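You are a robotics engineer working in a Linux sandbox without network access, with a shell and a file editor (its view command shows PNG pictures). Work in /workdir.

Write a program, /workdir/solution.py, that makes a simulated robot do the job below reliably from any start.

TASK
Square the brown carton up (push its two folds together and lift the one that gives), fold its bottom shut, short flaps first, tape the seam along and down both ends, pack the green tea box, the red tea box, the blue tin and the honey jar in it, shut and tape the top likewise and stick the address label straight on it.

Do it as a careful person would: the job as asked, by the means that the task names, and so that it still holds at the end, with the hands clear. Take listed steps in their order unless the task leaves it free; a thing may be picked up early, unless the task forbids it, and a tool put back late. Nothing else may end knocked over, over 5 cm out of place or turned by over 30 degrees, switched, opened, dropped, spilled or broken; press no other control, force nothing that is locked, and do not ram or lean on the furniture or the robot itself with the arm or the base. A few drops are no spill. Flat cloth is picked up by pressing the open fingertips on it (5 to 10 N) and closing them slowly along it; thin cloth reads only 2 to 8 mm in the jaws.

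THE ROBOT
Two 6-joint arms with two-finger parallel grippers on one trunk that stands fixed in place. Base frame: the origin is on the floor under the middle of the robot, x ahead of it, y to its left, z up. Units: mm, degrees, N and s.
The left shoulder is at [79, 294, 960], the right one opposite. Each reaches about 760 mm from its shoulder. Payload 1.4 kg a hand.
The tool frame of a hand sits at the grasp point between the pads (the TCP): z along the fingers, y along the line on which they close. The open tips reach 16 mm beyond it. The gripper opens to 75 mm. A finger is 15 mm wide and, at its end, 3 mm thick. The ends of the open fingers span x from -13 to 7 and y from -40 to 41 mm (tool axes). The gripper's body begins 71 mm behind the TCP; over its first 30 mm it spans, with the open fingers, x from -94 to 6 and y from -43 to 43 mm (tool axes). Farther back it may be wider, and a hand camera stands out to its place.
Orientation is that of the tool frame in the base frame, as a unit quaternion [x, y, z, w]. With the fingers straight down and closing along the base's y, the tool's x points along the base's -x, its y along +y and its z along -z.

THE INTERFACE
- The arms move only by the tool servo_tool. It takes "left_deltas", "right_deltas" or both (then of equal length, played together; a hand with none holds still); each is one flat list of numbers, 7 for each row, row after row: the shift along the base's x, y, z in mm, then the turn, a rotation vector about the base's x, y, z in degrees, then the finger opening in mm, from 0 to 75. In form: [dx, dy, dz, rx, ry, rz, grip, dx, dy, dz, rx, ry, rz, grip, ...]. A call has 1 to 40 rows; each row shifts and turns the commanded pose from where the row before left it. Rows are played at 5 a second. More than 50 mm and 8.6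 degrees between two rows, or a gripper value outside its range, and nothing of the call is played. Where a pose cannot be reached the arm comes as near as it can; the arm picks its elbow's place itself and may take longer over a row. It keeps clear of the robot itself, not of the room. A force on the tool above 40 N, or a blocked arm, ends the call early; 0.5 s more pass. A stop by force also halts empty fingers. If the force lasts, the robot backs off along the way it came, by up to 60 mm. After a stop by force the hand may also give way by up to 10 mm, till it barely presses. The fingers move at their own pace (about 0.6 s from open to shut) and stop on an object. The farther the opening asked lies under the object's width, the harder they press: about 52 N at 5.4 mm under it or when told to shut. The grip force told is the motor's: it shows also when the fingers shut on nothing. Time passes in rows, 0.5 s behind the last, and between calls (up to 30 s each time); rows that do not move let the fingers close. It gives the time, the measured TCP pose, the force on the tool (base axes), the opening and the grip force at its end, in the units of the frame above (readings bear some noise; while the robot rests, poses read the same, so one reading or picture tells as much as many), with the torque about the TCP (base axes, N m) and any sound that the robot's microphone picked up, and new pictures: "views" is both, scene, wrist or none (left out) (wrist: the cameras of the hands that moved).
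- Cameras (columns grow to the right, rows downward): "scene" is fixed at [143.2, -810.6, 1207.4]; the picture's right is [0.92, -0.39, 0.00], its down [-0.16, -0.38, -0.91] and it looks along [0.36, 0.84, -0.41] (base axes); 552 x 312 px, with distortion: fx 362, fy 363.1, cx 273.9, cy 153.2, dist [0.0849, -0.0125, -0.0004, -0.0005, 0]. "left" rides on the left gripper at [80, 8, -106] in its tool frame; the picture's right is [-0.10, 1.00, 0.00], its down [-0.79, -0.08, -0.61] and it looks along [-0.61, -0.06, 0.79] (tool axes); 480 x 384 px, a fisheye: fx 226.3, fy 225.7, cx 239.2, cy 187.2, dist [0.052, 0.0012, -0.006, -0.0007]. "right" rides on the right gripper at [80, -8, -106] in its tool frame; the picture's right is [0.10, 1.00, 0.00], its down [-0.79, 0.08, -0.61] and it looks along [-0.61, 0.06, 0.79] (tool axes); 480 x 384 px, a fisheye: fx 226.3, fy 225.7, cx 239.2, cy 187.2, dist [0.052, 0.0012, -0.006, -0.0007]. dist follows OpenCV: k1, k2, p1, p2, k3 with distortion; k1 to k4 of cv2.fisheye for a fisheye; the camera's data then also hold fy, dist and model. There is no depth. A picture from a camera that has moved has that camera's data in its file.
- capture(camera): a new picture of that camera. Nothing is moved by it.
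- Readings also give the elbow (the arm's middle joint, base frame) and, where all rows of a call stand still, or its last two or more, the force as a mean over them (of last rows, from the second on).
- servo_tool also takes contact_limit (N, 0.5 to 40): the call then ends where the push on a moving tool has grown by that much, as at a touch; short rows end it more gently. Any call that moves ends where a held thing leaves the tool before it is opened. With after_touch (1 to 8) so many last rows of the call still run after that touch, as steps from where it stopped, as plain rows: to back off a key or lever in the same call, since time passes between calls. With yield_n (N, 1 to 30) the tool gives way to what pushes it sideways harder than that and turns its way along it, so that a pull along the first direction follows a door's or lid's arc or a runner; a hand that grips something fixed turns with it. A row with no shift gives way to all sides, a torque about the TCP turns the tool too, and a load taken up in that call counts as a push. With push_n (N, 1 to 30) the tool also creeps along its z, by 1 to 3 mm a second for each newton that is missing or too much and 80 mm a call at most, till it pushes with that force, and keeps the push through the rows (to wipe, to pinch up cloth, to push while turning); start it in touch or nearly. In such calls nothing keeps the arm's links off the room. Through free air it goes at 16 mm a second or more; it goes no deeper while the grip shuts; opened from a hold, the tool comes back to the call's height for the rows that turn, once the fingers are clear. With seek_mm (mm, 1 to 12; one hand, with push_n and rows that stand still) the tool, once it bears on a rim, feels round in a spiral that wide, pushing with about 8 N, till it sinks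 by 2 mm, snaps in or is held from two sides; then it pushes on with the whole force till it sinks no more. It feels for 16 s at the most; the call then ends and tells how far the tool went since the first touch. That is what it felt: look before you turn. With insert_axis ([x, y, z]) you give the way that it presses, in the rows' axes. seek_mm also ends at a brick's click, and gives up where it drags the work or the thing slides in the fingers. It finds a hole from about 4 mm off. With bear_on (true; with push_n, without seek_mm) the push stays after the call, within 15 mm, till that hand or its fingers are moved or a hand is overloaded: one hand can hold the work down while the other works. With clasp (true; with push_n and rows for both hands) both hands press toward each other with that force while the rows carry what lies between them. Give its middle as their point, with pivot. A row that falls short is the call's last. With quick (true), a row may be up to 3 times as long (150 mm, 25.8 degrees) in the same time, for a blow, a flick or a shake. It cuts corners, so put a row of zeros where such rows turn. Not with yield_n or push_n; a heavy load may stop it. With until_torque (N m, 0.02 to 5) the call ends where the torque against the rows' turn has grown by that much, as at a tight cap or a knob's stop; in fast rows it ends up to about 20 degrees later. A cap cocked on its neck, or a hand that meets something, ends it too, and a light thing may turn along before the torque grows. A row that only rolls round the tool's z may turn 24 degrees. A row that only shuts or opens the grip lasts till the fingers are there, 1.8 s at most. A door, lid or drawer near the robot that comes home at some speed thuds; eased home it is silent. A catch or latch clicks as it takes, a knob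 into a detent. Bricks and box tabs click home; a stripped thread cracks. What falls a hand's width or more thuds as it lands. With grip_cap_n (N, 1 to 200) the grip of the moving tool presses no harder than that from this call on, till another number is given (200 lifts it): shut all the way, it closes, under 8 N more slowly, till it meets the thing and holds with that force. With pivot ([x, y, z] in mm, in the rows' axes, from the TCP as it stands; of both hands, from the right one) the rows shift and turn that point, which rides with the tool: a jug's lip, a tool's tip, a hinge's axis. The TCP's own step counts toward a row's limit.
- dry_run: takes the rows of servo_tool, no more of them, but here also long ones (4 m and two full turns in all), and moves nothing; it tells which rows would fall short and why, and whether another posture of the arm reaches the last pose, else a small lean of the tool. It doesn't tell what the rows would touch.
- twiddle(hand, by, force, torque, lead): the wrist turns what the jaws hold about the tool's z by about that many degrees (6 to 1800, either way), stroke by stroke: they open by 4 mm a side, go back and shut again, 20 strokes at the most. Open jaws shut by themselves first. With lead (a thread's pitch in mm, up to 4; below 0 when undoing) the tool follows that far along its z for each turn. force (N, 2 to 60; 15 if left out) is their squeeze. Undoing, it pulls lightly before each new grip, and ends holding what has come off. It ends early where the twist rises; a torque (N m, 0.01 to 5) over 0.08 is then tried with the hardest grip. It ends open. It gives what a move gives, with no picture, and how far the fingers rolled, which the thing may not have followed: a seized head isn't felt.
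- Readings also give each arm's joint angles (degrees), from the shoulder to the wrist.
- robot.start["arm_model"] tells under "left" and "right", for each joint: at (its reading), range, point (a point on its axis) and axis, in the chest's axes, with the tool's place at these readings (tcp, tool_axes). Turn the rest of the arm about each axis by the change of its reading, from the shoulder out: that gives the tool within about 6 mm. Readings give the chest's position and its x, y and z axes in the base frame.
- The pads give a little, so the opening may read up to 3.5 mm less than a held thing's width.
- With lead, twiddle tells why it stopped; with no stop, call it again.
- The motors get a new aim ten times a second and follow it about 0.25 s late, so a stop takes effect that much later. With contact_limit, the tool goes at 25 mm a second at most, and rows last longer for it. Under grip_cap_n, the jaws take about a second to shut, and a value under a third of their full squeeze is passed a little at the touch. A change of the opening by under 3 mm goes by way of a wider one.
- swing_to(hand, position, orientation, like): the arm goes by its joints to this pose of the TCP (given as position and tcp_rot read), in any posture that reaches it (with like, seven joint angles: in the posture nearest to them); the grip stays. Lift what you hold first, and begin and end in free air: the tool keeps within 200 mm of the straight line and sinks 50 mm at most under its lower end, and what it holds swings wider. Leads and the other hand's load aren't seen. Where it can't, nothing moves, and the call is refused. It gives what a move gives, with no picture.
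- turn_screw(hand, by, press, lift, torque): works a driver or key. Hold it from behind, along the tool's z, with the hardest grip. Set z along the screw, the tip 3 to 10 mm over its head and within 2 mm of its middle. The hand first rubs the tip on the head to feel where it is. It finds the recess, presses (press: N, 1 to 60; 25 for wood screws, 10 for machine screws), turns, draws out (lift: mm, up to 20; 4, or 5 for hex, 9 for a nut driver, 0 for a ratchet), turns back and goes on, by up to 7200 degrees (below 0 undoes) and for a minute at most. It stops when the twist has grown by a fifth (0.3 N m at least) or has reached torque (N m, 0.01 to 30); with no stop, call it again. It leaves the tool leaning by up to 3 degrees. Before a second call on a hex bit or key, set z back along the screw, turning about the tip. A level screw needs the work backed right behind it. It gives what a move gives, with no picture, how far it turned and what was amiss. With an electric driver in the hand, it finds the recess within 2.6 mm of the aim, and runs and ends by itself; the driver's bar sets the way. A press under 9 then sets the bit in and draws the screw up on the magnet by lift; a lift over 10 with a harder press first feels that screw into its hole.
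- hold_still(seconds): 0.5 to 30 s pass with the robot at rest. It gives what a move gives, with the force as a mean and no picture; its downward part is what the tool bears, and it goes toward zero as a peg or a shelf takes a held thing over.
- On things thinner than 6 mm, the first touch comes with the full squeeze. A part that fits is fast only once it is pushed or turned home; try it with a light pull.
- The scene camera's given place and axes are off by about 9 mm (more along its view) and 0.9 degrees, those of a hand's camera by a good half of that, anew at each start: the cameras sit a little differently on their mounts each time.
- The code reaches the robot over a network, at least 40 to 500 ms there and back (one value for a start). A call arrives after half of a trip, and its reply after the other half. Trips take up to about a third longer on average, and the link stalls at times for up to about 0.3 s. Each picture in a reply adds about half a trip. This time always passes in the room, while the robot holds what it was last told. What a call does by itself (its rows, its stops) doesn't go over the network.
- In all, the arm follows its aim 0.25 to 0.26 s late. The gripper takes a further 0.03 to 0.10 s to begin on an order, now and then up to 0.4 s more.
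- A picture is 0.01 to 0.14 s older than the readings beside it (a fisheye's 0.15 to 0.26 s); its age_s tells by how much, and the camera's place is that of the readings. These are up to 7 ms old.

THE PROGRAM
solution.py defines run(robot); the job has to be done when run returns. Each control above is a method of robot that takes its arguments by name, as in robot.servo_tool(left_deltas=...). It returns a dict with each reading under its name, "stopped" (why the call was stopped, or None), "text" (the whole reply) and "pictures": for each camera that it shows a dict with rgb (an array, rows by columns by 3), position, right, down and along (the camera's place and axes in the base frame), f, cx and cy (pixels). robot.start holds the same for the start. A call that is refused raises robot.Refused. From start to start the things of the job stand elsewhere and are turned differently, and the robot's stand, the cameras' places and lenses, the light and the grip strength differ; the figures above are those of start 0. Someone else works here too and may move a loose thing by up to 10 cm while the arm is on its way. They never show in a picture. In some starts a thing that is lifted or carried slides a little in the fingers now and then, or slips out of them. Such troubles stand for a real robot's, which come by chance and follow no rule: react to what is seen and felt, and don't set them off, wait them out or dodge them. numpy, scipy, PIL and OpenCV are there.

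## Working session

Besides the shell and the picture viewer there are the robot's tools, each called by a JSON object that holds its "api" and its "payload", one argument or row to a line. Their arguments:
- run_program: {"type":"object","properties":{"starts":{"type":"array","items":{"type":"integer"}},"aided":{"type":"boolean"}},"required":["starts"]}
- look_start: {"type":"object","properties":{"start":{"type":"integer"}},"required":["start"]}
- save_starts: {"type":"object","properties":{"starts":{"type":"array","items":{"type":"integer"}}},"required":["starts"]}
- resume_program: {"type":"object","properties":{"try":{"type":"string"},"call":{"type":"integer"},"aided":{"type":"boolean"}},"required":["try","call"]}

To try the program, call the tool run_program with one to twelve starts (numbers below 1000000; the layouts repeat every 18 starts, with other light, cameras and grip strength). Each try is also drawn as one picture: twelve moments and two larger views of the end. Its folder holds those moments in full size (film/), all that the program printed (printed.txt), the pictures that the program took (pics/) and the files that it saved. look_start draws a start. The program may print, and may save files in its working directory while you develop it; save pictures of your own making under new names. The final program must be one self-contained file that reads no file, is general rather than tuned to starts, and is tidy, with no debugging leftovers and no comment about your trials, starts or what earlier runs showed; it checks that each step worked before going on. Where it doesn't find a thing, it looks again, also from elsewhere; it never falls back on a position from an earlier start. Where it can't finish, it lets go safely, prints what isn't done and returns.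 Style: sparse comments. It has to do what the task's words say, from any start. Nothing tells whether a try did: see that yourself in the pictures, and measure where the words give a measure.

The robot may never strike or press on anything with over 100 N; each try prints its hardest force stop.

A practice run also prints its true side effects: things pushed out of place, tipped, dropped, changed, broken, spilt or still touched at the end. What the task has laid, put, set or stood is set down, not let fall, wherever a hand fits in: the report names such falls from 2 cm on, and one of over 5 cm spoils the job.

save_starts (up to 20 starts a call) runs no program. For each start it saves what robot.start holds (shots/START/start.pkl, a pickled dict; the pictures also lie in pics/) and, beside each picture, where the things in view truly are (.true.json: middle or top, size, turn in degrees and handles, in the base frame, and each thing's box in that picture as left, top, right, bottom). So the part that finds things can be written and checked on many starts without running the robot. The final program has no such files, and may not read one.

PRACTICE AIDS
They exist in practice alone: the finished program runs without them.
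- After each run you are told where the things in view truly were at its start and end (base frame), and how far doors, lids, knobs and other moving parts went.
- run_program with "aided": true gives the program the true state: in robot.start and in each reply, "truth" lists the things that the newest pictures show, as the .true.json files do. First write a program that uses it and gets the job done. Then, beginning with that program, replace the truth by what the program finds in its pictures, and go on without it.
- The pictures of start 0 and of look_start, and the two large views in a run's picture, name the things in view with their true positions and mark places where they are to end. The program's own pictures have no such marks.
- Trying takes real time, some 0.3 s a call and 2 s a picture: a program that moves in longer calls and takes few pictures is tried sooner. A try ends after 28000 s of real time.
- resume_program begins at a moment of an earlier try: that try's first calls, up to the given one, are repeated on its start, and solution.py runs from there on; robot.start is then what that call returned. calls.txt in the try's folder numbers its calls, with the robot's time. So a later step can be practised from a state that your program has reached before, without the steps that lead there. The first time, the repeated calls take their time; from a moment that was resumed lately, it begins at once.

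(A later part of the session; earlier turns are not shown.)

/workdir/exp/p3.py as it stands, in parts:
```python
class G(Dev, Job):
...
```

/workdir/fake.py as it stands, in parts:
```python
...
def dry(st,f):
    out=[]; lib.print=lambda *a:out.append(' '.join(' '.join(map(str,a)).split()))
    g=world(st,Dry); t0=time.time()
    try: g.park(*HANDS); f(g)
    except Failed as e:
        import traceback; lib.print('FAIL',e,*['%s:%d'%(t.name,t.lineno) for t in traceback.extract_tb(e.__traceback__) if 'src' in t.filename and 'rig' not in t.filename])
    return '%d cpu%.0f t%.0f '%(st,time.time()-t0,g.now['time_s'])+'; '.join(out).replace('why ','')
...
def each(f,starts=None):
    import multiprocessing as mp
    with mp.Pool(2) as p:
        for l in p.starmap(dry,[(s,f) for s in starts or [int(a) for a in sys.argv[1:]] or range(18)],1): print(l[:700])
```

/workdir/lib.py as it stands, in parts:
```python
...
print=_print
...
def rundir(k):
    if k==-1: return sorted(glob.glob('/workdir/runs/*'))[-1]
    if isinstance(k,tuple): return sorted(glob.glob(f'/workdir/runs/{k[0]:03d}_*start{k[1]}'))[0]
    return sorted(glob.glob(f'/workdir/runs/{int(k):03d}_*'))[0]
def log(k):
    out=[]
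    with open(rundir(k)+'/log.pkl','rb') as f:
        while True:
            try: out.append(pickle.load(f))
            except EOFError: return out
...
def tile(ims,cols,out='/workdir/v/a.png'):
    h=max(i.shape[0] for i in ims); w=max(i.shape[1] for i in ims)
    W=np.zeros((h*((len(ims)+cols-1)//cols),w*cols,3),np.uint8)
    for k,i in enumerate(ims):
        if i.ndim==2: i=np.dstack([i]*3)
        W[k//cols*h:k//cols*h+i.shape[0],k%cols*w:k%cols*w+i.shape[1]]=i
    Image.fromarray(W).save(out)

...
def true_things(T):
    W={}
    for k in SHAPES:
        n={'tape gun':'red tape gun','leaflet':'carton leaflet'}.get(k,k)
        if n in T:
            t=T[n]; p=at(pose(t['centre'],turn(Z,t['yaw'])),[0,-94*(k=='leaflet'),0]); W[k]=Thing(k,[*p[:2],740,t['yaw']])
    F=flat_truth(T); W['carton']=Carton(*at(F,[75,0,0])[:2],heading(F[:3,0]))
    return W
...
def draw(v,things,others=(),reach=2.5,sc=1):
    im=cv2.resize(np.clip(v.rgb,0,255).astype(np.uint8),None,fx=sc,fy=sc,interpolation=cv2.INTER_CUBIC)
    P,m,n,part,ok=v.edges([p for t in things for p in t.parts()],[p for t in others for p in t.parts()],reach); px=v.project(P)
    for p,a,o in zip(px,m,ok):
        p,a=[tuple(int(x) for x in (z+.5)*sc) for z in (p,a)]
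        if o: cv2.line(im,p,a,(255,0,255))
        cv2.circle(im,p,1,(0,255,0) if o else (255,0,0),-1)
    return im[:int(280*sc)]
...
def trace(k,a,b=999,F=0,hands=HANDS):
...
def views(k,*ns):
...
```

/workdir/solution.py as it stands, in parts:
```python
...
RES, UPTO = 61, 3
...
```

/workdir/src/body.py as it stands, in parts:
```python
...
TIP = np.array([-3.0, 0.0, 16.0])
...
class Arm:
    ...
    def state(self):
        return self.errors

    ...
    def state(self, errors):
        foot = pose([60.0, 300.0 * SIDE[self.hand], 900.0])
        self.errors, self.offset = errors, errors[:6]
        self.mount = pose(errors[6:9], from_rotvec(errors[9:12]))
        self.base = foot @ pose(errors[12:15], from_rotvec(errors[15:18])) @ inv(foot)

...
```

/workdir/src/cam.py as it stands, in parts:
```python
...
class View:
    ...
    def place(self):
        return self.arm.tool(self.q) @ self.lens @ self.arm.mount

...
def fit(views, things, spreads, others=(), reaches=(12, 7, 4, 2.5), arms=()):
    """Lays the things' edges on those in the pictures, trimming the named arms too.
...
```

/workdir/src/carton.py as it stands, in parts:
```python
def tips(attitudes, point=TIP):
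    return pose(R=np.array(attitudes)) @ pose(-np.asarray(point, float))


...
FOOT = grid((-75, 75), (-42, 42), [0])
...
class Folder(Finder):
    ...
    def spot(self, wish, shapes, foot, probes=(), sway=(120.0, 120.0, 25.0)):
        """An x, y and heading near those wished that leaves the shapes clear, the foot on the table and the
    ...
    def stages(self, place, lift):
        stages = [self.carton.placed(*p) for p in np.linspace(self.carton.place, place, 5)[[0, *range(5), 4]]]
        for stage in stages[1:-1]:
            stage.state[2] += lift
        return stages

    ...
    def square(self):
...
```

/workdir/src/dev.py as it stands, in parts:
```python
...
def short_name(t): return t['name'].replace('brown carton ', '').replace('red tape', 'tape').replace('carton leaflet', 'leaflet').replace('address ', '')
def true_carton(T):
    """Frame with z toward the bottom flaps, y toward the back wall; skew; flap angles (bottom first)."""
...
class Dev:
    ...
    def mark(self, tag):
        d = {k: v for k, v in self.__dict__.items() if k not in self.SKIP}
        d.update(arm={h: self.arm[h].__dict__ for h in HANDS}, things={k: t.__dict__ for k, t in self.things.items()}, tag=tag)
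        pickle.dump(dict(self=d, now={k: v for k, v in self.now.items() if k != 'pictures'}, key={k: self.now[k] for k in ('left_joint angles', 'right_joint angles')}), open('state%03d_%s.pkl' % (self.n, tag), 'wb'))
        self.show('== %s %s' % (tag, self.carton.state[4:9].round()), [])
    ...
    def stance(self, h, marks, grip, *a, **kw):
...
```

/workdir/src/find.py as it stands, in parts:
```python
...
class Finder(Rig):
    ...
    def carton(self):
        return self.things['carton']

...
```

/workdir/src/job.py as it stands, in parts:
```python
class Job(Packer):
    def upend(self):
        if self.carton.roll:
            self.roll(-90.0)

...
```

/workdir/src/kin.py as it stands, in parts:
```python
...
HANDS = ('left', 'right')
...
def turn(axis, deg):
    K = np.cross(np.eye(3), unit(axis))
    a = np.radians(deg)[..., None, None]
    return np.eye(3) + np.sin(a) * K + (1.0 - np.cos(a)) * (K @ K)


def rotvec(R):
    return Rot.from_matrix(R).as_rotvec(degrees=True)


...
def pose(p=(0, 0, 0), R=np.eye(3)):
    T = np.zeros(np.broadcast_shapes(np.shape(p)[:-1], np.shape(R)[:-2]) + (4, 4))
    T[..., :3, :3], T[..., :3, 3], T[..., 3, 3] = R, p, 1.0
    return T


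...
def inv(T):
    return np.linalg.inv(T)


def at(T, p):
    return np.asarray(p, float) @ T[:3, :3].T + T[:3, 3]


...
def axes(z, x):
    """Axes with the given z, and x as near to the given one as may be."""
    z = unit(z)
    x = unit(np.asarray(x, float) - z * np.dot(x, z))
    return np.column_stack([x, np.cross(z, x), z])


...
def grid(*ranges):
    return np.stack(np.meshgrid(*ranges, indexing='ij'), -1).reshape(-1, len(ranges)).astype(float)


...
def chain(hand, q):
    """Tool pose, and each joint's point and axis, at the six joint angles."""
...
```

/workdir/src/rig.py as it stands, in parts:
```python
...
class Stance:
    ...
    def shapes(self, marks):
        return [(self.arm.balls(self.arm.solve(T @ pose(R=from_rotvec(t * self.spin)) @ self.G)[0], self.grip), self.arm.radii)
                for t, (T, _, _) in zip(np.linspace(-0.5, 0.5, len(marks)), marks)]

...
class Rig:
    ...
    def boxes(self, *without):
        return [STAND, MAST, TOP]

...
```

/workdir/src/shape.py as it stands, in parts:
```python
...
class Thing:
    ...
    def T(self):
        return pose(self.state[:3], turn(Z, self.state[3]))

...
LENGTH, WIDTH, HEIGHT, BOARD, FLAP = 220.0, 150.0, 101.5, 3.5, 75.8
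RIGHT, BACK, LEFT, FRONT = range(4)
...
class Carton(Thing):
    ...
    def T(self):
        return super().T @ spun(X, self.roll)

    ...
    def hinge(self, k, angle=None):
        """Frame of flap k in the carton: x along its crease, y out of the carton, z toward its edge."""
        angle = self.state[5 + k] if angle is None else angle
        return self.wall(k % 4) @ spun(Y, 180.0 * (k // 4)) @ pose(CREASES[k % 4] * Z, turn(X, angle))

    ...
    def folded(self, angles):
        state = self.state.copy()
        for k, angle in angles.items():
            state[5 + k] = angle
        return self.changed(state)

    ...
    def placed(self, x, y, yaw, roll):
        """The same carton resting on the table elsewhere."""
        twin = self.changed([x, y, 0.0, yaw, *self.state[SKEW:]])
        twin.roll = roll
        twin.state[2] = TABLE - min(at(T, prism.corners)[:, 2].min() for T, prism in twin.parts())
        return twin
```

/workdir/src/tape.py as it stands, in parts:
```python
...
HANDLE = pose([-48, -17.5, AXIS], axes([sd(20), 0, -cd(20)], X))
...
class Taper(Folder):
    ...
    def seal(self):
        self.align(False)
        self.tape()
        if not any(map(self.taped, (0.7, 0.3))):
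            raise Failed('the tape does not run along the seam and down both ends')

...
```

```bash
cd /workdir && cat > t.py <<'E'
from fake import *
def f(g):
    g.why=9
    g.square()
    pickle.dump({k:t.__dict__ for k,t in g.things.items()},open('data/sq%d.pkl'%g.st,'wb'))
_w=world
import fake
def w(st,c):
    g=_w(st,c); g.st=st; return g
fake.world=w
each(f)
E
time python3 t.py | cut -c1-100 | tr '\n' ' '
cat >> fake.py <<'E'
def load(g,tag):
    for k,d in pickle.load(open('data/%s%d.pkl'%(tag,g.st),'rb')).items(): g.things[k].__dict__.update(d)
E
sed -i 's/g=world(st,Dry); t0=time.time()/g=world(st,Dry); g.st=st; t0=time.time()/' fake.py
cat > t.py <<'E'
from fake import *
OPT=grid(range(-80,81,20),range(-70,71,5),(0,180))
BITES=pose(OPT*X+(FLAP-22)*Z)@tips(turn(Y,OPT[:,1])@turn(Z,OPT[:,2])@axes(-Z,X))
def f(g):
    load(g,'sq'); g.why=.9
    before=g.carton.place[:3]; shapes=[g.carton.placed(0,0,0,a) for a in (0,45)]
    bench=g.bench(shapes[0]); lib.print(before.round())
    for share in (1.,):
        goal=g.spot(before+share*(bench-before),shapes,FOOT); st=g.stages([*goal,0],20.)
        for h,k in (('left',BACK),('right',BACK),('right',RIGHT),('right',LEFT)):
            fr=lambda c:c.T@c.hinge(k)
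            marks=[(fr(c)@pose(35*Z*(i in(0,6))),0*Z,c.boxes()) for i,c in enumerate(st)]
            S=g.stance(h,marks,28,BITES[np.abs(OPT[:,0])<(81 if k%2 else 41)])
            if h=='left' or S.cost<3: lib.print(h[0],k,'%.1f'%S.cost,at(S.G,TIP)[0].round(),np.degrees(np.arcsin(S.G[0,2])).round(),getattr(S,'why',''))
each(f)
E
python3 t.py
```

```text
0 cpu13 t155  1 cpu7 t129  2 cpu13 t158  3 cpu12 t157  4 cpu13 t149  5 cpu12 t150  6 cpu13 t148  7 cpu13 t157  8 cpu11 t156  9 cpu12 t161  10 cpu13 t157  11 cpu13 t169  12 cpu13 t158  13 cpu13 t148  14 cpu13 t157  15 cpu12 t153  16 cpu10 t156  17 cpu5 t127  0 cpu4 t6 [ 459. -105. -85.]; l 1 12.9 20.0 45.0 0:J4=0.3 0:lee=-0.9 0:room50=-0.4 5:carton48=0.2
1 cpu4 t6 [ 440. -215. -95.]; l 1 9.9 20.0 70.0 0:lee=-0.7 0:room50=-0.3 6:carton48=-0.1
2 cpu4 t5 [ 393. -233. -100.]; l 1 12.3 20.0 55.0 0:lee=-1.0 0:room38=-0.6 5:carton48=0.1
3 cpu4 t6 [ 458. -104. -79.]; l 1 10.9 -40.0 35.0 0:J4=0.3 0:lee=-0.7 0:room50=-0.4
4 cpu4 t5 [ 397. -126. -98.]; l 1 16.2 60.0 45.0 0:J4=-0.1 0:lee=-1.0 0:room35=-0.6 5:carton48=-0.8 6:J3=0.1
5 cpu4 t6 [432. -82. -87.]; l 1 18.5 20.0 45.0 0:J4=-0.5 0:lee=-0.9 0:room38=-0.5 5:carton48=0.2
6 cpu3 t6 [ 412. -116. -97.]; l 1 24.2 20.0 45.0 0:J4=-1.0 0:lee=-1.0 0:room38=-0.6 5:carton48=0.2
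7 cpu4 t6 [ 460. -199. -96.]; l 1 5.2 20.0 70.0 0:J4=0.4 0:room50=0.2 6:carton48=-0.1
8 cpu4 t5 [ 511. -143. -88.]; l 1 3.2 20.0 55.0 0:lee=0.3 0:room50=0.1 5:carton48=0.1
9 cpu4 t6 [ 386. -288. -105.]; l 1 12.5 -20.0 55.0 0:lee=-1.0 0:room38=-0.6
10 cpu5 t6 [ 410. -197. -89.]; l 1 11.9 20.0 45.0 0:lee=-1.0 0:room38=-0.6 5:carton48=0.2
11 cpu4 t4 [ 536. -284. -94.]; l 1 0.1 -40.0 55.0
12 cpu5 t6 [ 409. -222. -91.]; l 1 11.8 20.0 50.0 0:lee=-1.0 0:room38=-0.6 5:carton48=0.1
13 cpu4 t6 [483. -79. -94.]; l 1 20.8 20.0 65.0 0:J4=-1.4 0:lee=-0.0 0:room50=-0.0 6:carton48=0.0
14 cpu5 t6 [ 492. -202. -93.]; l 1 1.3 0.0 65.0
15 cpu4 t6 [ 477. -226. -112.]; l 1 1.9 0.0 60.0 0:J4=0.3
16 cpu4 t4 [ 449. -226. -100.]; l 1 4.2 0.0 70.0 0:J4=0.3 0:room50=0.3 5:carton33=0.1
17 cpu4 t5 [ 445. -169. -72.]; l 1 6.1 -80.0 30.0 0:lee=-0.4 0:room50=-0.2
real	1m48.741s
user	3m17.978s
sys	0m12.702s
```

```bash
cd /workdir && cat > exp/p4.py <<'E'

class G(Dev, Job):
    def play(self, rows, options):
        if len(rows[0]) == 2 and len(rows) > 12:
            for k in range(0, len(rows), 3): super().play(rows[k:k + 3], dict(options))
        else: super().play(rows, options)

@guarded
def run(robot):
    g = G(robot, RES)
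    g.why = .5
    g.upend(); g.done = 3; g.mark('s3')
E
./mk 61 3 exp/p4.py; ls -d runs/061*; cat > t.py <<'E'
from lib import *
def dirs(k,a,b):
  for r in log(k):
    if a<=r['n']<=b:
        T={short_name(t):t for t in r['truth']}; K,s=true_carton(T)
        if K is not None: print(r['n'],*[h[0]+str((100*(inv(K)@r['tool'][h])[:3,[2,1]].T).round().astype(int).ravel())+'%d'%r[h+'_opening'] for h in HANDS])
for k,a in (((61,21),97),((61,26),111),((61,27),139),((61,27),168)):
    trace(k,a,a+1,1); dirs(k,a,a+1)
E
python3 t.py
```

```text
09:05:27
runs/061_start21
runs/061_start22
runs/061_start26
runs/061_start27
runs/061_start29
runs/061_start33
97 324 l[-114 4 1][54 -15 -14] r[111 0 2][-36 3 3] C[450 -143 818] [-70 0 90] sk83 
98 329 l[-112 7 0][26 -3 1] r[95 -48 0][-21 5 3] C[440 -157 870] [-39 2 1] sk68 
97 l[ 84 -49 -23   4  49 -87]70 r[-77 -42 -48 -62  64  45]0
98 l[ 70 -67 -24  17  49 -86]70 r[-37  84 -40 -85 -13  52]0
111 334 l[-114 1 3][44 -5 -5] r[116 -1 3][-47 -2 -6] C[483 -117 819] [-93 0 90] sk90 
112 339 l[-122 2 12][4 -1 0] r[68 -77 2][4 15 -6] C[511 -146 866] [-30 0 0] sk70 
111 l[ 91 -36 -20   1  50 -87]69 r[-83 -29 -47 -43  87  24]0
112 l[ 76 -63 -18  20  48 -85]69 r[-24  93 -29 -49  14  86]0
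139 415 l[-124 18 13][24 14 4] r[85 80 -8][0 -100 -59] C[382 -298 836] [-67 7 85] sk102 
140 418 l[-164 44 28][13 12 2] r[114 78 -22][-5 -75 -31] C[386 -311 820] [-69 0 88] sk82 
139 l[ 89  -9  45   8 -93 -35]69 r[-58 -40 -71  69  21 -69]0
140 l[ 86 -19  47  -6 -96 -29]70 r[-61 -37 -70  70  16 -70]0
168 504 l[-116 1 0][56 -5 -6] r[116 -2 2][-44 -1 3] C[382 -316 818] [-68 0 90] sk86 
169 509 l[-116 2 -1][55 -2 6] r[115 2 -9][-36 -3 7] C[370 -283 869] [-59 -1 0] sk92 
168 l[ 83 -50 -26   3  50 -87]70 r[-61 -68 -41  72 -26 -65]0
169 l[ 81 -50 -31  -3  50 -87]70 r[-46  61 -65  87  45 -19]0
```

{"api": "resume_program", "payload": {
  "try": "061_start26",
  "call": 102,
  "aided": true
}}

```text
start 26: the program ran to its end; ended at 366 s after 29 calls; force stops 0; side effects: none; picture: runs/063_start26/film.png
truly, at the start (base frame, mm): brown carton middle [441.0, -113.0, 742.0], turned -85.0 degrees; green tea box middle [540.0, 236.0, 760.0], turned -21.0 degrees; brown carton inside top [396.0, -117.0, 818.0], turned -85.0 degrees; red tea box middle [454.0, 88.0, 760.0], turned -79.0 degrees; blue tin middle [591.0, 52.0, 760.0], turned 122.0 degrees; honey jar middle [435.0, 220.0, 760.0], turned -70.0 degrees; address label middle [727.0, 74.0, 815.0], turned -114.0 degrees; brown carton left bottom flap middle [353.0, -86.0, 748.0], turned to 0.0 degrees (shut 90.0, open 0.0); brown carton front bottom flap middle [352.0, -121.0, 742.0], turned to 0.0 degrees (shut 90.0, open 0.0); brown carton left wall middle [437.0, -78.0, 748.0], turned to 2.0 degrees (shut 90.0, open 0.0); brown carton back bottom flap middle [366.0, -271.0, 751.0], turned to 0.0 degrees (shut 90.0, open 0.0); brown carton left top flap middle [522.0, -71.0, 748.0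], turned to 0.0 degrees (shut 90.0, open 0.0); brown carton right bottom flap middle [373.0, -305.0, 744.0], turned to -0.0 degrees (shut 90.0, open 0.0); brown carton back wall middle [454.0, -263.0, 751.0], turned to 178.0 degrees (shut 90.0, open 0.0); brown carton front top flap middle [529.0, -105.0, 742.0], turned to 0.0 degrees (shut 90.0, open 0.0); brown carton right wall middle [457.0, -298.0, 744.0], turned to 2.0 degrees (shut 90.0, open 0.0)
truly, at the end (base frame, mm): brown carton middle [437.0, -190.0, 866.0], turned -30.0 degrees; green tea box middle [540.0, 236.0, 760.0], turned -21.0 degrees; brown carton inside top [475.0, -123.0, 911.0], turned -30.0 degrees; red tea box middle [454.0, 88.0, 760.0], turned -79.0 degrees; blue tin middle [591.0, 52.0, 760.0], turned 123.0 degrees; honey jar middle [435.0, 220.0, 760.0], turned -70.0 degrees; address label middle [727.0, 74.0, 815.0], turned -114.0 degrees; brown carton front bottom flap middle [437.0, -190.0, 955.0], turned to 0.0 degrees (shut 90.0, open 0.0); brown carton left bottom flap middle [401.0, -87.0, 951.0], turned to 1.2 degrees (shut 90.0, open 0.0); brown carton back bottom flap middle [558.0, -95.0, 955.0], turned to -1.1 degrees (shut 90.0, open 0.0); brown carton right bottom flap middle [593.0, -198.0, 951.0], turned to 1.3 degrees (shut 90.0, open 0.0); brown carton left wall middle [401.0, -86.0, 866.0], turned to 67.4 degrees (shut 90.0, open 0.0); brown carton back wall middle [557.0, -95.0, 866.0], turned to 112.6 degrees (shut 90.0, open 0.0); brown carton right wall middle [594.0, -199.0, 866.0], turned to 67.4 degrees (shut 90.0, open 0.0); brown carton front top flap middle [437.0, -189.0, 778.0], turned to 0.6 degrees (shut 90.0, open 0.0); brown carton left top flap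 middle [401.0, -86.0, 782.0], turned to 0.5 degrees (shut 90.0, open 0.0)
truly, parts that move: brown carton left bottom flap turns from 90 (shut) to 0 (open) degrees: 0 at the start, 0 to 1.5 on the way, 1.2 at the end; brown carton front bottom flap turns from 90 (shut) to 0 (open) degrees: 0 at the start, -2.8 to 0.5 on the way, 0 at the end; brown carton left wall turns from 90 (shut) to 0 (open) degrees: 2 at the start, 2 to 135 on the way, 67.4 at the end; brown carton back bottom flap turns from 90 (shut) to 0 (open) degrees: 0 at the start, -1.2 to 0 on the way, -1.1 at the end; brown carton left top flap turns from 90 (shut) to 0 (open) degrees: 0 at the start, 0 to 0.6 on the way, 0.5 at the end; brown carton right bottom flap turns from 90 (shut) to 0 (open) degrees: -0 at the start, -0.1 to 5.2 on the way, 1.3 at the end; brown carton back wall turns from 90 (shut) to 0 (open) degrees: 178 at the start, 45 to 178 on the way, 112.6 at the end; brown carton front top flap turns from 90 (shut) to 0 (open) degrees: 0 at the start, 0 to 1 on the way, 0.6 at the end
```

```bash
cd /workdir && cat runs/063*/out.txt | cut -c1-150; cat >> lib.py <<'E'
def dirs(k,a,b):
  for r in log(k):
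    if a<=r['n']<=b:
        T={short_name(t):t for t in r['truth']}; K,s=true_carton(T)
        if K is not None: print(r['n'],*[h[0]+str((100*(inv(K)@r['tool'][h])[:3,[2,1]].T).round().astype(int).ravel())+str(np.delete(r[h+'_joint angles'],2).round().astype(int)) for h in HANDS])
E
cat > t.py <<'E'
from lib import *
trace(63,110,122,1); dirs(63,111,119)
E
python3 t.py | tr -s ' '
```

```text
EXC Failed('the carton is not where it should be') run:1899 upend:1719 roll:1244 deed:1118 inspect:1076 review:994
110 322 l[-114 5 0][43 -2 -2] r[117 2 2][-39 -6 9] C[483 -118 837] [-91 -1 85] sk87 
111 323 l[-115 4 0][41 1 -1] r[116 3 3][-37 -3 15] C[482 -126 857] [-84 1 74] sk87 
112 324 l[-115 3 0][42 0 2] r[117 10 11][-40 -16 19] C[481 -131 873] [-78 4 63] sk87 
113 326 l[-115 3 0][44 0 4] r[117 7 13][-44 -5 9] C[480 -140 889] [-73 5 50] sk86 
114 327 l[-115 3 -1][51 0 2] r[117 7 16][-50 -11 6] C[477 -150 896] [-65 5 34] sk83 
115 328 l[-115 3 -2][46 -5 9] r[113 -14 24][-44 -5 3] C[481 -154 891] [-53 5 19] sk76 
116 329 l[-115 4 18][5 -2 7] r[79 -70 24][-10 -3 8] C[503 -144 873] [-33 3 2] sk65 
117 330 l[-116 3 22][8 -5 -1] r[73 -74 8][-3 -1 1] C[506 -144 866] [-30 0 0] sk67 
118 331 l[-115 4 14][2 -3 0] r[70 -75 3][-2 0 -1] C[507 -144 866] [-30 0 0] sk67 
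119 334 l[-148 9 0][7 -9 0] r[112 -88 0][-1 -3 1] C[507 -144 866] [-30 0 0] sk67 
120 339 l[-148 9 1][7 -9 1] r[-41 -142 218][-10 -4 15] C[507 -144 866] [-30 0 0] sk67 
121 341 l[-148 9 1][7 -9 1] r[-42 -142 218][-8 -5 16] C[507 -144 866] [-30 0 0] sk67 
122 346 l[-136 96 160][-3 -4 -1] r[-42 -142 218][-8 -5 16] C[507 -144 866] [-30 0 0] sk67 
111 l[ 92 -35 -17 3 50 -86][ 24 34 111 -13 41 -47] r[-71 -9 -69 -51 74 43][-15 34 125 -30 27 25]
112 l[ 93 -33 -15 4 50 -86][ 26 30 110 -9 43 -34] r[-67 2 -75 -57 63 53][-15 32 117 -13 25 18]
113 l[ 94 -32 -14 4 50 -86][ 27 28 109 -8 45 -17] r[-63 18 -75 -60 51 62][-16 35 106 7 23 7]
114 l[ 93 -33 -13 6 50 -86][ 28 28 112 -15 46 4] r[-59 38 -71 -63 35 70][-16 40 92 27 22 -5]
115 l[ 90 -42 -11 13 49 -86][ 30 30 118 -28 48 26] r[-49 62 -61 -63 24 74][-15 48 76 47 22 -16]
116 l[ 78 -60 -15 25 53 -81][ 32 34 123 -48 53 46] r[-30 87 -38 -55 17 82][-13 56 63 64 22 -26]
117 l[ 75 -63 -17 21 48 -85][ 33 38 124 -57 54 52] r[-26 90 -35 -47 20 86][-13 56 67 57 22 -22]
118 l[ 76 -63 -17 20 48 -85][ 33 40 124 -58 55 52] r[-24 91 -35 -47 21 86][-13 54 72 51 23 -18]
119 l[ 72 -66 -21 17 47 -87][ 32 38 130 -59 51 52] r[-18 91 -38 -54 23 81][-16 60 59 57 24 -22]
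```

```bash
cd /workdir && cat > t.py <<'E'
from fake import *
OPT=grid(range(-80,81,20),range(-70,71,5),(0,180))
BITES=pose(OPT*X+(FLAP-20)*Z)@tips(turn(Y,OPT[:,1])@turn(Z,OPT[:,2])@axes(-Z,X))
def f(g):
    load(g,'sq'); g.why=.9
    before=g.carton.place[:3]; shapes=[g.carton.placed(0,0,0,a) for a in (0,45)]
    bench=g.bench(shapes[0])
    goal=g.spot(bench,shapes,FOOT); st=g.stages([*goal,0],10.)
    for b in (15,25,35):
        fr=lambda c:c.T@c.hinge(BACK,min(0,90-b-c.roll))
        marks=[(fr(c)@pose(30*Z*(i in(0,6))),0*Z,c.folded({BACK:min(0,90-b-c.roll)}).boxes()) for i,c in enumerate(st)]
        S=g.stance('left',marks,28,BITES)
        lib.print('%.1f'%S.cost,at(S.G,TIP)[0].round(),np.degrees(np.arcsin(S.G[0,2])).round(),np.sign(S.G[0,0]),getattr(S,'why',''))
        if S.cost<.5: break
each(f)
E
python3 t.py | sed 's/\.0//g'
```

```text
0 cpu4 t6 0 -60 35 -1
1 cpu3 t6 0 -40 40 -1
2 cpu3 t5 0 -40 40 -1
3 cpu3 t6 0 -40 40 -1
4 cpu4 t5 0 -20 35 -1
5 cpu3 t6 0 -40 40 -1
6 cpu3 t6 0.1 -20 40 -1
7 cpu3 t6 0 -40 40 -1
8 cpu3 t5 0 -20 50 -1
9 cpu4 t6 0.1 -40 50 -1
10 cpu4 t6 0 -40 40 -1
11 cpu4 t4 0.1 -40 60 -1
12 cpu4 t6 0 -60 40 -1
13 cpu5 t6 0.1 -20 40 -1
14 cpu5 t6 0 -40 40 -1
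15 cpu4 t6 0 -60 35 -1
16 cpu4 t4 0 -20 45 -1
17 cpu4 t5 0 -40 40 -1
```

```bash
cd /workdir && for s in 22 27; do head -14 runs/061_start$s/out.txt | cut -c1-190; done; cat > t.py <<'E'
from lib import *
for s in (22,27):
    e=pickle.load(open(glob.glob(rundir((61,s))+'/state038*')[0],'rb'))['self']
    print({k:e['things'][k]['state'][:4].round() for k in ('carton','leaflet')}, e['gauge'][:2,3], true_things(pickle.load(open('layouts.pkl','rb'))[s%18])['leaflet'].state)
    trace((61,s),44,51,1)
E
python3 t.py | tr -s ' '
```

```text
edge 168.0 err 1 2 1 1 0 1
#38 t118 == s1 [2 0 0 0 0] dC[-0 0 -0][0 0 -0] lw2
#56 t186 att [15 45 -88] dC[-1 -1 -1][0 -0 0] lw2
why pin l 39.6 1:lee=-2.6 1:room41=-1.3
#58 ["left hand out of reach, approached as far as the arm can: row 12 (row 12: the arm would meet the robot's body; short by 9.0 mm and 3.0 degrees)"]
#59 TROUBLE a move was cut short square:1223 erect:1194 pin:1167 approach:1885 approach:647 travel:929 travel:790 move:704 play:721
#87 t253 att [28 45 -85] dC[-1 -1 -1][0 0 0] lw2
why pin l 32.2 1:lee=-2.3 1:room41=-0.5
#90 ["left hand out of reach, approached as far as the arm can: row 1 (row 1: the arm would meet the robot's body; short by 12.0 mm and 1.0 degrees)"]
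#91 TROUBLE a move was cut short square:1223 erect:1194 pin:1167 approach:1885 approach:648 settle:745 move:704 play:721
#93 ["left hand out of reach, approached as far as the arm can: row 4 (row 4: the arm would meet the robot's body; short by 7.0 mm and 0.0 degrees)"]
#120 t320 att [28 45 -85] dC[-1 -1 -1][-0 0 0] lw2
why pin l 32.3 1:lee=-2.3 1:room41=-0.5
#123 ["left hand out of reach, approached as far as the arm can: row 1 (row 1: the arm would meet the robot's body; short by 11.0 mm and 1.0 degrees)"]
edge 152.0 err 2 0 1 1 0 1
#38 t121 == s1 [2 0 0 0 0] dC[-0 0 0][0 -0 -0] lw2
#56 t190 att [60 45 -66] dC[0 0 0][0 0 -0] lw2
why pin l 48.6 1:lee=-3.0 1:room38=-1.0
#59 ["left hand out of reach, approached as far as the arm can: row 1 (row 1: the arm would meet the robot's body; short by 8.0 mm and 0.0 degrees)"]
#60 TROUBLE a move was cut short square:1223 erect:1194 pin:1167 approach:1885 approach:648 settle:745 move:704 play:721
#62 ["left hand out of reach, approached as far as the arm can: row 2 (row 2: the arm would meet the robot's body; short by 14.0 mm and 1.0 degrees)"]
#84 MOVED tape gun [-11 -28 0]
#88 t266 att [50 45 -74] dC[0 -0 0][0 -0 -0] lw2
#101 t290 pin 8.9 7.8 6.4 dC[1 -0 -2][0 0 -0] lw2
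#107 t300 pin 8.9 8.1 0.0 dC[-1 -0 -6][0 -0 -0] lw2
#112 t310 arc 0 [5.6 3.3 -2.8] [-2.4 -8.6 -8.8] dC[-2 1 -6][0 -0 0] lw2
#113 t312 arc 15 [1.5 2.2 -0.1] [-1.9 -8.2 -8.1] dC[-2 1 -6][-0 -0 -0] fb-2 lw15 rb2
#114 t313 arc 30 [-3.3 1.5 -0.1] [-1.9 -8.2 -8.1] dC[-1 -1 -7][-1 -0 0] fb-2 lw28 rb3
{'carton': array([ 327., -209., 746., -71.]), 'leaflet': array([ 540., -144., 740., -99.])} [13.1 2.2] [ 526.9 -143.9 740. -98. ]
44 159 l[-197 -5 1][-2 -6 -1] r[191 108 69][-2 -2 2] C[327 -209 746] [-71 0 90] sk2 
45 161 l[-197 -5 1][-2 -6 -1] r[198 15 0][1 -5 0] C[327 -209 746] [-71 0 90] sk2 
46 162 l[-197 -5 1][-2 -6 -1] r[197 -7 1][1 8 0] C[327 -209 746] [-71 0 90] sk2 
47 163 l[-197 -5 1][-2 -6 -1] r[199 -7 1][0 1 -1] C[327 -209 746] [-71 0 90] sk2 
48 164 l[-197 -4 1][-2 -8 0] r[199 -6 0][2 -19 0] C[327 -209 746] [-71 0 90] sk2 
49 166 l[-186 -4 2][34 -18 1] r[189 -6 -2][-22 -28 4] C[326 -205 746] [-71 0 90] sk2 
50 170 l[-187 -5 -5][41 -43 -58] r[191 -6 -5][-7 -31 6] C[364 -217 746] [-89 0 90] sk2 
51 173 l[-186 10 -48][-1 16 -3] r[204 18 0][10 -14 3] C[364 -217 746] [-90 0 90] sk2 
{'carton': array([ 377., -363., 746., -83.]), 'leaflet': array([ 531., -369., 740., -90.])} [-5.5 0.3] [ 536. -368. 740. -90.]
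44 162 l[-196 -4 1][1 -8 -3] r[34 117 73][-4 -7 3] C[377 -363 746] [-83 0 90] sk2 
45 166 l[-196 -4 1][1 -8 -3] r[197 15 1][4 1 -1] C[377 -363 746] [-83 0 90] sk2 
46 166 l[-196 -5 1][1 -8 -3] r[199 -5 2][1 5 -4] C[377 -363 747] [-83 0 90] sk2 
47 167 l[-196 -5 1][1 -8 -3] r[198 -5 1][7 -18 -1] C[377 -363 747] [-83 0 90] sk2 
48 168 l[-196 -5 1][1 -8 -3] r[199 -5 1][2 -8 -1] C[377 -363 747] [-83 0 90] sk2 
49 170 l[-186 -4 0][30 -7 -1] r[195 -5 0][-45 2 2] C[377 -362 747] [-83 0 90] sk2 
50 173 l[-190 -3 -7][52 -69 -69] r[189 -4 -5][-57 23 9] C[348 -365 747] [-97 1 90] sk2 
51 176 l[-206 5 -36][-5 25 9] r[191 17 -1][-6 21 8] C[350 -362 746] [-97 0 90] sk2 
```

```bash
cd /workdir && grep -A7 '#361' runs/061_start26/out.txt | head -9 | cut -c1-250; grep -B1 -A2 blocked runs/061_start27/out.txt | head -5 | cut -c1-250; cat > t.py <<'E'
from lib import *
for r in log((61,26)):
    if 355<=r['n']<=366:
        t=[t for t in r['truth'] if 'gun' in t['name']]
        print(r['n'],'%.1f'%r['time_s'],r['right_opening'],r['right_grip_force'],r['tool']['right'][:3,3].round(),np.delete(r['right_joint angles'],2).round(),t and (t[0]['centre'],t[0]['yaw'],t[0].get('tilt')))
for k in ((61,27),(61,26),(58,7),57):
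    e=[(np.linalg.norm(chain('left',r['sent']['left'])[0][:3,3]-r['left_position']),r['n']) for r in log(k)]
    print(k,np.round(sorted(e)[-4:]).tolist())
E
python3 t.py | tr -s ' ' | sed 's/\.0\b//g'
```

```text
#361 ['stopped in row 2 (right hand): the held thing left the tool; the commanded pose is now the measured one']
#362 TROUBLE a move was cut short seal:1541 tape:1508 approach:1885 approach:648 settle:745 move:704 play:721
#379 ['left hand out of reach, approached as far as the arm can: row 13 (row 13: joint 4 at its end (1 is at the shoulder); short by 21.0 mm and 3.0 degrees)']
#380 TROUBLE a move was cut short reinspect:1373 inspect:1076 review:989 look:936 travel:929 travel:790 move:704 play:721
#400 TROUBLE the tape gun is not where it should be seal:1541 tape:1489 take_gun:1429 review:994
EXC Failed('the tape gun is not where it should be') run:1900 attempt:1758 seal:1541 tape:1489 take_gun:1429 review:994
#261 t757 == s4 [90 88 46 93 37] dC[-1 -1 0][-0 0 0] bb45 fb37 lb93 lw90 rb86
#281 ['stopped in row 3 (left hand): the arm was blocked (hand on something outside); the commanded pose is now the measured one']
#282 TROUBLE a move was cut short seal:1541 tape:1493 clamp:1473 jaws:734 move:704 play:721
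#325 ['stopped in row 3 (left hand): the arm was blocked (hand on something outside); the commanded pose is now the measured one']
#326 TROUBLE a move was cut short seal:1541 tape:1493 clamp:1472 move:704 play:721
355 990.6 21.9 51.7 [ 533. -604. 848.] [-42. 63. 44. 66. 74. 112.] ([560, -566, 847], 28, 0)
356 991.8 21.9 52.2 [ 533. -604. 848.] [-42. 63. 44. 66. 74. 112.] ([560, -566, 847], 28, 0)
357 993 21.9 51.7 [ 533. -604. 848.] [-42. 63. 44. 66. 74. 112.] ([560, -566, 847], 28, 0)
358 994.2 21.9 51.4 [ 533. -604. 848.] [-42. 63. 44. 66. 74. 112.] ([560, -566, 847], 28, 0)
359 995.6 21.9 52 [ 533. -604. 848.] [-42. 63. 44. 66. 74. 112.] ([560, -566, 848], 28, 0)
360 1004.5 0 40.4 [ 583. -319. 1089.] [-14. 17. 86. 13. 41. -26.] []
361 1005.4 0 40.2 [ 582. -315. 1090.] [-14. 17. 87. 13. 41. -26.] []
362 1006.2 0 39.8 [ 581. -315. 1090.] [-14. 17. 87. 13. 41. -26.] []
363 1008.8 0 40.4 [ 582. -315. 1091.] [-14. 17. 87. 13. 41. -26.] []
364 1011.8 0 39.9 [ 582. -315. 1091.] [-14. 17. 87. 13. 41. -26.] ([677, -293, 769], 112, 0)
365 1012.6 0 39.8 [ 588. -314. 1122.] [-13. 16. 85. 10. 40. -26.] []
366 1014.4 0 40.1 [ 564. -333. 1167.] [-17. 10. 86. 9. 36. -29.] []
(61, 27) [[106, 280], [133, 378], [133, 281], [135, 325]]
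(61, 26) [[95, 186], [111, 361], [111, 362], [124, 187]]
(58, 7) [[86, 207], [87, 210], [88, 211], [88, 206]]
57 [[84, 525], [84, 526], [84, 527], [84, 528]]
```

```bash
cd /workdir && ls runs/061_start26 | grep -v -E '^(view|state)'; grep -i -E 'thud|heard' runs/061_start26/out.txt | head -3 | cut -c1-150; sed -n '358,364p' runs/061_start26/calls.txt | cut -c1-200; cat runs/061_start26/*.json 2>/dev/null | head -c 900
```

```text
calls.txt
film
film.png
log.pkl
out.txt
pics
printed.txt
solution.py
358 994.2 s servo_tool
359 995.6 s servo_tool
360 1004.5 s servo_tool
361 1005.4 s servo_tool
362 1006.2 s swing_to
363 1008.8 s servo_tool
364 1011.8 s servo_tool
```

```bash
cd /workdir && cat > t.py <<'E'
from lib import *
for r in log((61,26)):
    if r['n'] in (360,361): print([l[:120] for l in r['text'].split('\n') if not l.startswith(('left','chest','time')) and ('force' in l or 'moment' in l or not l.startswith('right'))])
    if r['n']==364: print([t for t in r['truth'] if 'gun' in t['name']])
for k in ((61,26),(61,27),(58,7),57):
    out=[];last=None
    for r in log(k):
        t=[t for t in r['truth'] if 'gun' in t['name']]
        if t and 15<r['right_opening']<25:
            p=at(inv(r['tool']['right']@inv(HANDLE)),np.ravel(list(t[0]['handles'].values()) if isinstance(t[0]['handles'],dict) else t[0]['handles'])[:3])
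            if last is None or np.abs(p-last).max()>4: out.append('%d%s'%(r['n'],p.round().astype(int))); last=p
    print(k,*out[:14])
V=views((61,26)); V=[v for v in V if 380<v.n<392]
tile([draw(v,[v.things['carton']]) for v in V[:2]],2)
E
python3 t.py | tr -s ' ' | cut -c1-500
```

```text
['right_wrist_force: [-2.7, 0.7, -1.1]', 'right_moment: [0.01, -0.03, -0.04]', 'right_grip_force: 40.4', 'stops so far: 1']
['right_wrist_force: [-4.1, 1.7, -1.6]', 'right_moment: [-0.06, -0.02, -0.05]', 'right_grip_force: 40.2', 'stops so far: 1', 'stopped in row 2 (right hand): the held thing left the tool; the commanded pose is now the measured one']
[{'name': 'red tape gun', 'centre': [677.0, -293.0, 769.0], 'size': [307.0, 125.0, 58.0], 'yaw': 112.0, 'tilt': 0, 'foot_top_z': [740.0, 798.0], 'handles': [[729.0, -373.0, 769.0]]}]
(61, 26) 348[-101 -14 28]
(61, 27) 272[-93 -20 28] 314[-89 -19 29] 358[-81 -21 40] 371[-84 -13 37] 386[-81 -21 40]
(58, 7) 187[-88 -16 29] 198[-94 -18 25] 214[-99 -19 25] 221[-97 -15 26] 233[-98 -20 25] 237[-98 -18 33] 238[-88 -16 30] 493[-90 -16 26] 504[-97 -19 21] 525[-102 -18 22] 532[-97 -18 23] 545[-94 -23 26] 546[-89 -16 27]
57 482[-100 -13 30] 493[-95 -22 35] 518[-97 -18 37] 529[-99 -23 37] 534[-96 -12 33] 540[-99 -12 29]
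```

View /workdir/v/a.png

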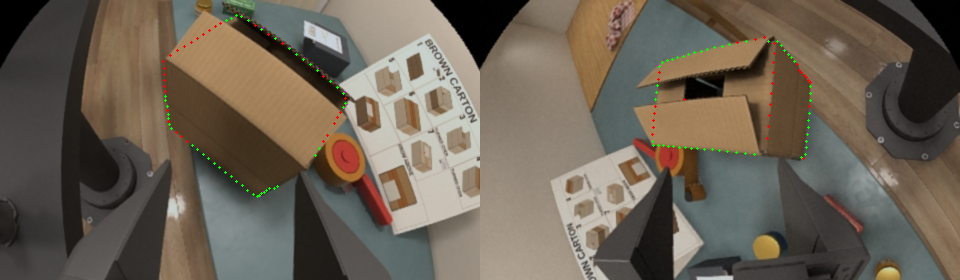

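```bash
cd /workdir && cat > exp/p5.py <<'E'

class G(Dev, Job):
    def play(self, rows, options):
        if 'right' in rows[0] and len(rows) > 12 and self.arm['right'].weight:
            for k in range(0, len(rows), 4): super().play(rows[k:k + 4], dict(options, views='both' if k % 8 == 4 else 'none'))
        else: super().play(rows, options)
    def steady(self, r): raise Exception('end')

@guarded
def run(robot):
    g = G(robot, RES)
    g.seal()
E
./mk 61 3 exp/p5.py
```

```text
09:13:24
```

{"api": "resume_program", "payload": {
  "try": "061_start26",
  "call": 335,
  "aided": true
}}

```text
start 26: the program ran to its end; ended at 994 s after 24 calls; force stops 0; side effects: parcel back bottom is still touched; parcel front bottom is still touched; tape gun is still touched; picture: runs/064_start26/film.png
truly, at the start (base frame, mm): brown carton middle [441.0, -113.0, 742.0], turned -85.0 degrees; green tea box middle [540.0, 236.0, 760.0], turned -21.0 degrees; brown carton inside top [396.0, -117.0, 818.0], turned -85.0 degrees; red tea box middle [454.0, 88.0, 760.0], turned -79.0 degrees; blue tin middle [591.0, 52.0, 760.0], turned 122.0 degrees; honey jar middle [435.0, 220.0, 760.0], turned -70.0 degrees; address label middle [727.0, 74.0, 815.0], turned -114.0 degrees; brown carton left bottom flap middle [353.0, -86.0, 748.0], turned to 0.0 degrees (shut 90.0, open 0.0); brown carton front bottom flap middle [352.0, -121.0, 742.0], turned to 0.0 degrees (shut 90.0, open 0.0); brown carton left wall middle [437.0, -78.0, 748.0], turned to 2.0 degrees (shut 90.0, open 0.0); brown carton back bottom flap middle [366.0, -271.0, 751.0], turned to 0.0 degrees (shut 90.0, open 0.0); brown carton left top flap middle [522.0, -71.0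, 748.0], turned to 0.0 degrees (shut 90.0, open 0.0); brown carton right bottom flap middle [373.0, -305.0, 744.0], turned to -0.0 degrees (shut 90.0, open 0.0); brown carton back wall middle [454.0, -263.0, 751.0], turned to 178.0 degrees (shut 90.0, open 0.0); brown carton front top flap middle [529.0, -105.0, 742.0], turned to 0.0 degrees (shut 90.0, open 0.0); brown carton right wall middle [457.0, -298.0, 744.0], turned to 2.0 degrees (shut 90.0, open 0.0)
truly, at the end (base frame, mm): brown carton middle [387.0, -221.0, 866.0], turned -50.0 degrees; green tea box middle [540.0, 236.0, 760.0], turned -21.0 degrees; brown carton inside top [446.0, -172.0, 911.0], turned -50.0 degrees; red tea box middle [454.0, 88.0, 760.0], turned -79.0 degrees; blue tin middle [591.0, 52.0, 760.0], turned 123.0 degrees; honey jar middle [435.0, 220.0, 760.0], turned -70.0 degrees; brown carton back bottom flap middle [479.0, -143.0, 936.0], turned to 61.0 degrees (shut 90.0, open 0.0); brown carton front bottom flap middle [413.0, -199.0, 935.0], turned to 61.5 degrees (shut 90.0, open 0.0); red tape gun middle [548.0, -570.0, 832.0], turned 27.0 degrees; brown carton left bottom flap middle [399.0, -115.0, 911.0], turned to 93.4 degrees (shut 90.0, open 0.0); brown carton back wall middle [505.0, -122.0, 866.0], turned to 90.1 degrees (shut 90.0, open 0.0); brown carton left wall middle [374.0, -86.0, 866.0], turned to 89.9 degrees (shut 90.0, open 0.0); brown carton right wall middle [518.0, -257.0, 866.0], turned to 89.9 degrees (shut 90.0, open 0.0); brown carton back top flap middle [505.0, -122.0, 778.0], turned to 0.3 degrees (shut 90.0, open 0.0); brown carton front top flap middle [388.0, -221.0, 778.0], turned to 0.7 degrees (shut 90.0, open 0.0); brown carton left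 top flap middle [374.0, -86.0, 782.0], turned to 0.5 degrees (shut 90.0, open 0.0)
truly, parts that move: brown carton left bottom flap turns from 90 (shut) to 0 (open) degrees: 0 at the start, 0 to 154.6 on the way, 93.4 at the end; brown carton front bottom flap turns from 90 (shut) to 0 (open) degrees: 0 at the start, -13.4 to 81.2 on the way, 61.5 at the end; brown carton left wall turns from 90 (shut) to 0 (open) degrees: 2 at the start, 2 to 92.8 on the way, 89.9 at the end; brown carton back bottom flap turns from 90 (shut) to 0 (open) degrees: 0 at the start, -12.9 to 81.1 on the way, 61 at the end; brown carton left top flap turns from 90 (shut) to 0 (open) degrees: 0 at the start, 0 to 0.6 on the way, 0.5 at the end; brown carton right bottom flap turns from 90 (shut) to 0 (open) degrees: -0 at the start, -0 to 101 on the way, 87.8 at the end; brown carton back wall turns from 90 (shut) to 0 (open) degrees: 178 at the start, 87.2 to 178 on the way, 90.1 at the end; brown carton front top flap turns from 90 (shut) to 0 (open) degrees: 0 at the start, 0 to 0.7 on the way, 0.7 at the end
```

```bash
cd /workdir; cat runs/064*/out.txt | cut -c1-200; grep -n "hold\b\|def hold" src/body.py | head -3; diff <(sed -n '/def tape/,/def taped/p' runs/061_start26/solution.py) <(sed -n '/def tape/,/def taped/p' solution.py)
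```

```text
#358 ['stopped in row 3 (left hand): the arm was blocked (hand on something outside); the commanded pose is now the measured one']
EXC Failed('a move was cut short') run:1899 seal:1541 tape:1493 clamp:1472 move:704 play:1893 play:721
53:        self.hold()
66:    def hold(self, balls=np.zeros((0, 4)), weight=0.0, centre=(0, 0, 0)):
```

```bash
cd /workdir && cat > t.py <<'E'
from lib import *
rows=[]
for d in sorted(glob.glob('runs/0[3-6]*')):
    try:
        L=[]
        with open(d+'/log.pkl','rb') as f:
            while True: L.append(pickle.load(f))
    except Exception: pass
    for a,r in zip(L,L[1:]):
        if 'sent' not in r: continue
        for h in HANDS:
            b='blocked' in r['text'] and h+' hand' in r['text']
            if r['stopped'] and not b or np.all(r['sent'][h]==a['sent'][h]) and not b and abs(r[h+'_opening']-a[h+'_opening'])<3 or 'out of' in r['text']: continue
            q=np.delete((a if b else r)[h+'_joint angles'],2); e=r['sent'][h]-q; A,B=chain(h,r['sent'][h])[0],chain(h,q)[0]
            rows.append((b,d[5:8]+d[14:],r['n'],h[0],np.linalg.norm((A-B)[:3,3]),np.linalg.norm(rotvec(A[:3,:3]@B[:3,:3].T)),e,r['time_s']-a['time_s'],r['stopped']))
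f=lambda x:print(x[0]*'B',*x[1:4],'%.0f %.0f'%x[4:6],x[6].round().astype(int),'dt%.1f'%x[7],(x[8] or '')[:9])
for x in rows:
    if x[0]: f(x)
for x in sorted([x for x in rows if not x[0]],key=lambda x:-x[4])[:12]: f(x)
E
python3 t.py | tr -s ' '
```

```text
Traceback (most recent call last):
  File "/workdir/t.py", line 12, in <module>
    b='blocked' in r['text'] and h+' hand' in r['text']
                   ~^^^^^^^^
KeyError: 'text'
```

```bash
cd /workdir && sed -i "s/if 'sent' not in r: continue/if 'sent' not in r or 'text' not in r: continue/" t.py; python3 t.py | tr -s ' '
```

```text
B 05811 65 l 87 12 [-1 3 5 4 -4 1] dt3.7 stopped i
B 05811 95 l 85 11 [ 0 5 1 4 -2 2] dt4.4 stopped i
B 0586 48 l 235 26 [-13 32 -55 5 4 -34] dt6.9 stopped i
B 0586 468 l 31 4 [-1 -4 9 -2 -1 -2] dt3.1 stopped i
B 06126 187 l 117 16 [1 6 6 4 4 2] dt1.7 stopped i
B 06127 281 l 106 17 [0 4 4 9 0 0] dt2.0 stopped i
B 06127 325 l 107 17 [0 5 5 7 0 0] dt1.7 stopped i
B 06127 378 l 109 19 [ 0 4 3 12 0 0] dt2.5 stopped i
B 06129 104 l 237 50 [ -16 42 17 -107 -25 6] dt17.2 stopped i
B 06129 117 l 234 50 [ -15 42 17 -107 -25 6] dt16.8 stopped i
B 06129 131 l 71 9 [1 5 1 1 3 3] dt1.5 stopped i
B 06133 239 l 106 18 [ 0 4 4 9 -3 0] dt1.3 stopped i
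B 06426 358 l 102 16 [0 5 5 6 0 0] dt1.7 stopped i
 06121 167 r 116 21 [ 1 6 6 8 -2 1] dt1.1 
 06133 157 l 116 18 [-1 6 4 8 4 -1] dt1.5 
 06121 166 r 107 19 [ 1 6 5 8 -3 1] dt1.1 
 06127 280 l 106 17 [0 4 4 9 0 0] dt1.4 
 06133 238 l 106 18 [ 0 4 4 9 -3 0] dt1.4 
 06127 369 l 103 17 [0 5 3 9 0 0] dt1.2 
 06127 370 l 103 17 [0 5 3 9 0 0] dt1.4 
 06127 377 l 98 16 [0 4 3 9 0 0] dt1.3 
 06121 165 r 98 19 [ 1 5 4 9 -4 1] dt1.3 
 0541 112 l 96 25 [ 0 4 2 15 0 5] dt6.9 
 06126 186 l 95 15 [ 0 5 3 7 -1 0] dt1.4 
 06127 376 l 95 16 [0 4 3 9 0 0] dt1.5 
```

```bash
cd /workdir && cat > t.py <<'E'
from lib import *
trace((61,27),277,280,1,['left']); trace(64,356,357,1,['left']); trace((61,26),356,359,1,['left']); trace((58,7),188,191,1,['left']); trace(57,484,488,1,['left'])
E
python3 t.py | tr -s ' ' | sed 's/C\[.*sk[0-9]*//'
```

```text
277 792 l[-15 1 89][20 0 -49]  bb58 fb58 lb93 rb88
278 794 l[-15 1 79][22 -1 -71]  bb69 fb69 lb93 rb88
279 795 l[-14 -1 66][14 0 -85]  bb81 fb81 lb93 rb89
280 797 l[-14 1 56][18 -1 -110]  lb93
356 991 l[-13 1 79][-5 -2 -58]  bb69 fb69 lb93 rb88
357 992 l[-13 0 67][-20 -1 -67]  bb81 fb81 lb93 rb89
356 992 l[-15 1 79][1 -3 -62]  bb69 fb70 lb93 rb88
357 993 l[-14 1 67][-1 -3 -82]  bb80 fb81 lb93 rb89
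358 994 l[-16 0 56][10 -3 -113]  lb93
359 996 l[-15 0 56][9 -3 -113]  lb93
188 528 l[-172 1 174][-4 1 1]  bb44 fb39 lb93 rb86
189 533 l[-14 1 128][11 1 -12]  bb44 fb39 lb93 rb86
190 534 l[-13 1 111][2 2 -4]  bb44 fb40 lb93 rb86
191 535 l[-14 0 111][-13 0 10]  bb44 fb40 lb93 rb86
484 1221 l[-17 1 -128][-11 2 -17]  bt44 ft35 lt93 rt86
485 1222 l[-16 1 -116][-12 2 -14]  bt44 ft36 lt93 rt86
486 1223 l[-15 -2 -114][7 1 7]  bt44 ft36 lt93 rt86
487 1224 l[-16 -3 -101][2 5 19]  bt46 ft42 lt93 rt87
488 1226 l[-16 -5 -91][-2 6 35]  bt59 ft51 lt93 rt88
```

```bash
cd /workdir && cat > t.py <<'E'
from lib import *
V=views((61,26)); print([(v.n,v.things['carton'].state[4:9].round().tolist()) for v in V if v.n>380][1:4])
V=[v for v in V if 380<v.n<392][:2]; c=V[0].things['carton']
for ch in [{},{LEFT:45,RIGHT:45},{FRONT:45},{BACK:45},{BACK:70},{FRONT:45,BACK:45}]:
    t=c.folded(ch); s=fit(V,[t],[[12,12,2,5,4]+[8]*4+[2]*4],[x for k,x in V[0].things.items() if k!='carton'],(14,9,6,4,2.5)); print(ch,'%.2f %d'%s[0],t.state[4:9])
E
python3 t.py; cat ed.py
```

```text
[(388, [91.0, 90.0, 90.0, 90.0, 90.0]), (390, [90.0, 89.0, 53.0, 95.0, 53.0]), (392, [90.0, 89.0, 53.0, 95.0, 53.0])]
{} 0.49 95 [89.5 89.6 93.3 90.  90. ]
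{2: 45, 0: 45} 0.46 77 [89.4 44.9 88.4 39.4 90.1]
{3: 45} 0.67 144 [89.6 89.9 92.  95.1 52.7]
{1: 45} 0.58 108 [90.1 89.5 52.7 86.7 91.4]
{1: 70} 0.50 105 [88.9 89.6 70.  90.  92.4]
{3: 45, 1: 45} 0.73 160 [90.2 89.4 53.5 94.6 53. ]
def sub(p,*pairs):
    p=p if '.' in p else '/workdir/src/%s.py'%p
    s=open(p).read()
    for a,b in zip(pairs[::2],pairs[1::2]):
        if '…' in a:
            x,y=a.split('…'); i=s.index(x); j=s.index(y,i+len(x))+len(y); s=s[:i]+b+s[j:]
        else:
            assert a in s,a
            s=s.replace(a,b)
    open(p,'w').write(s)
```

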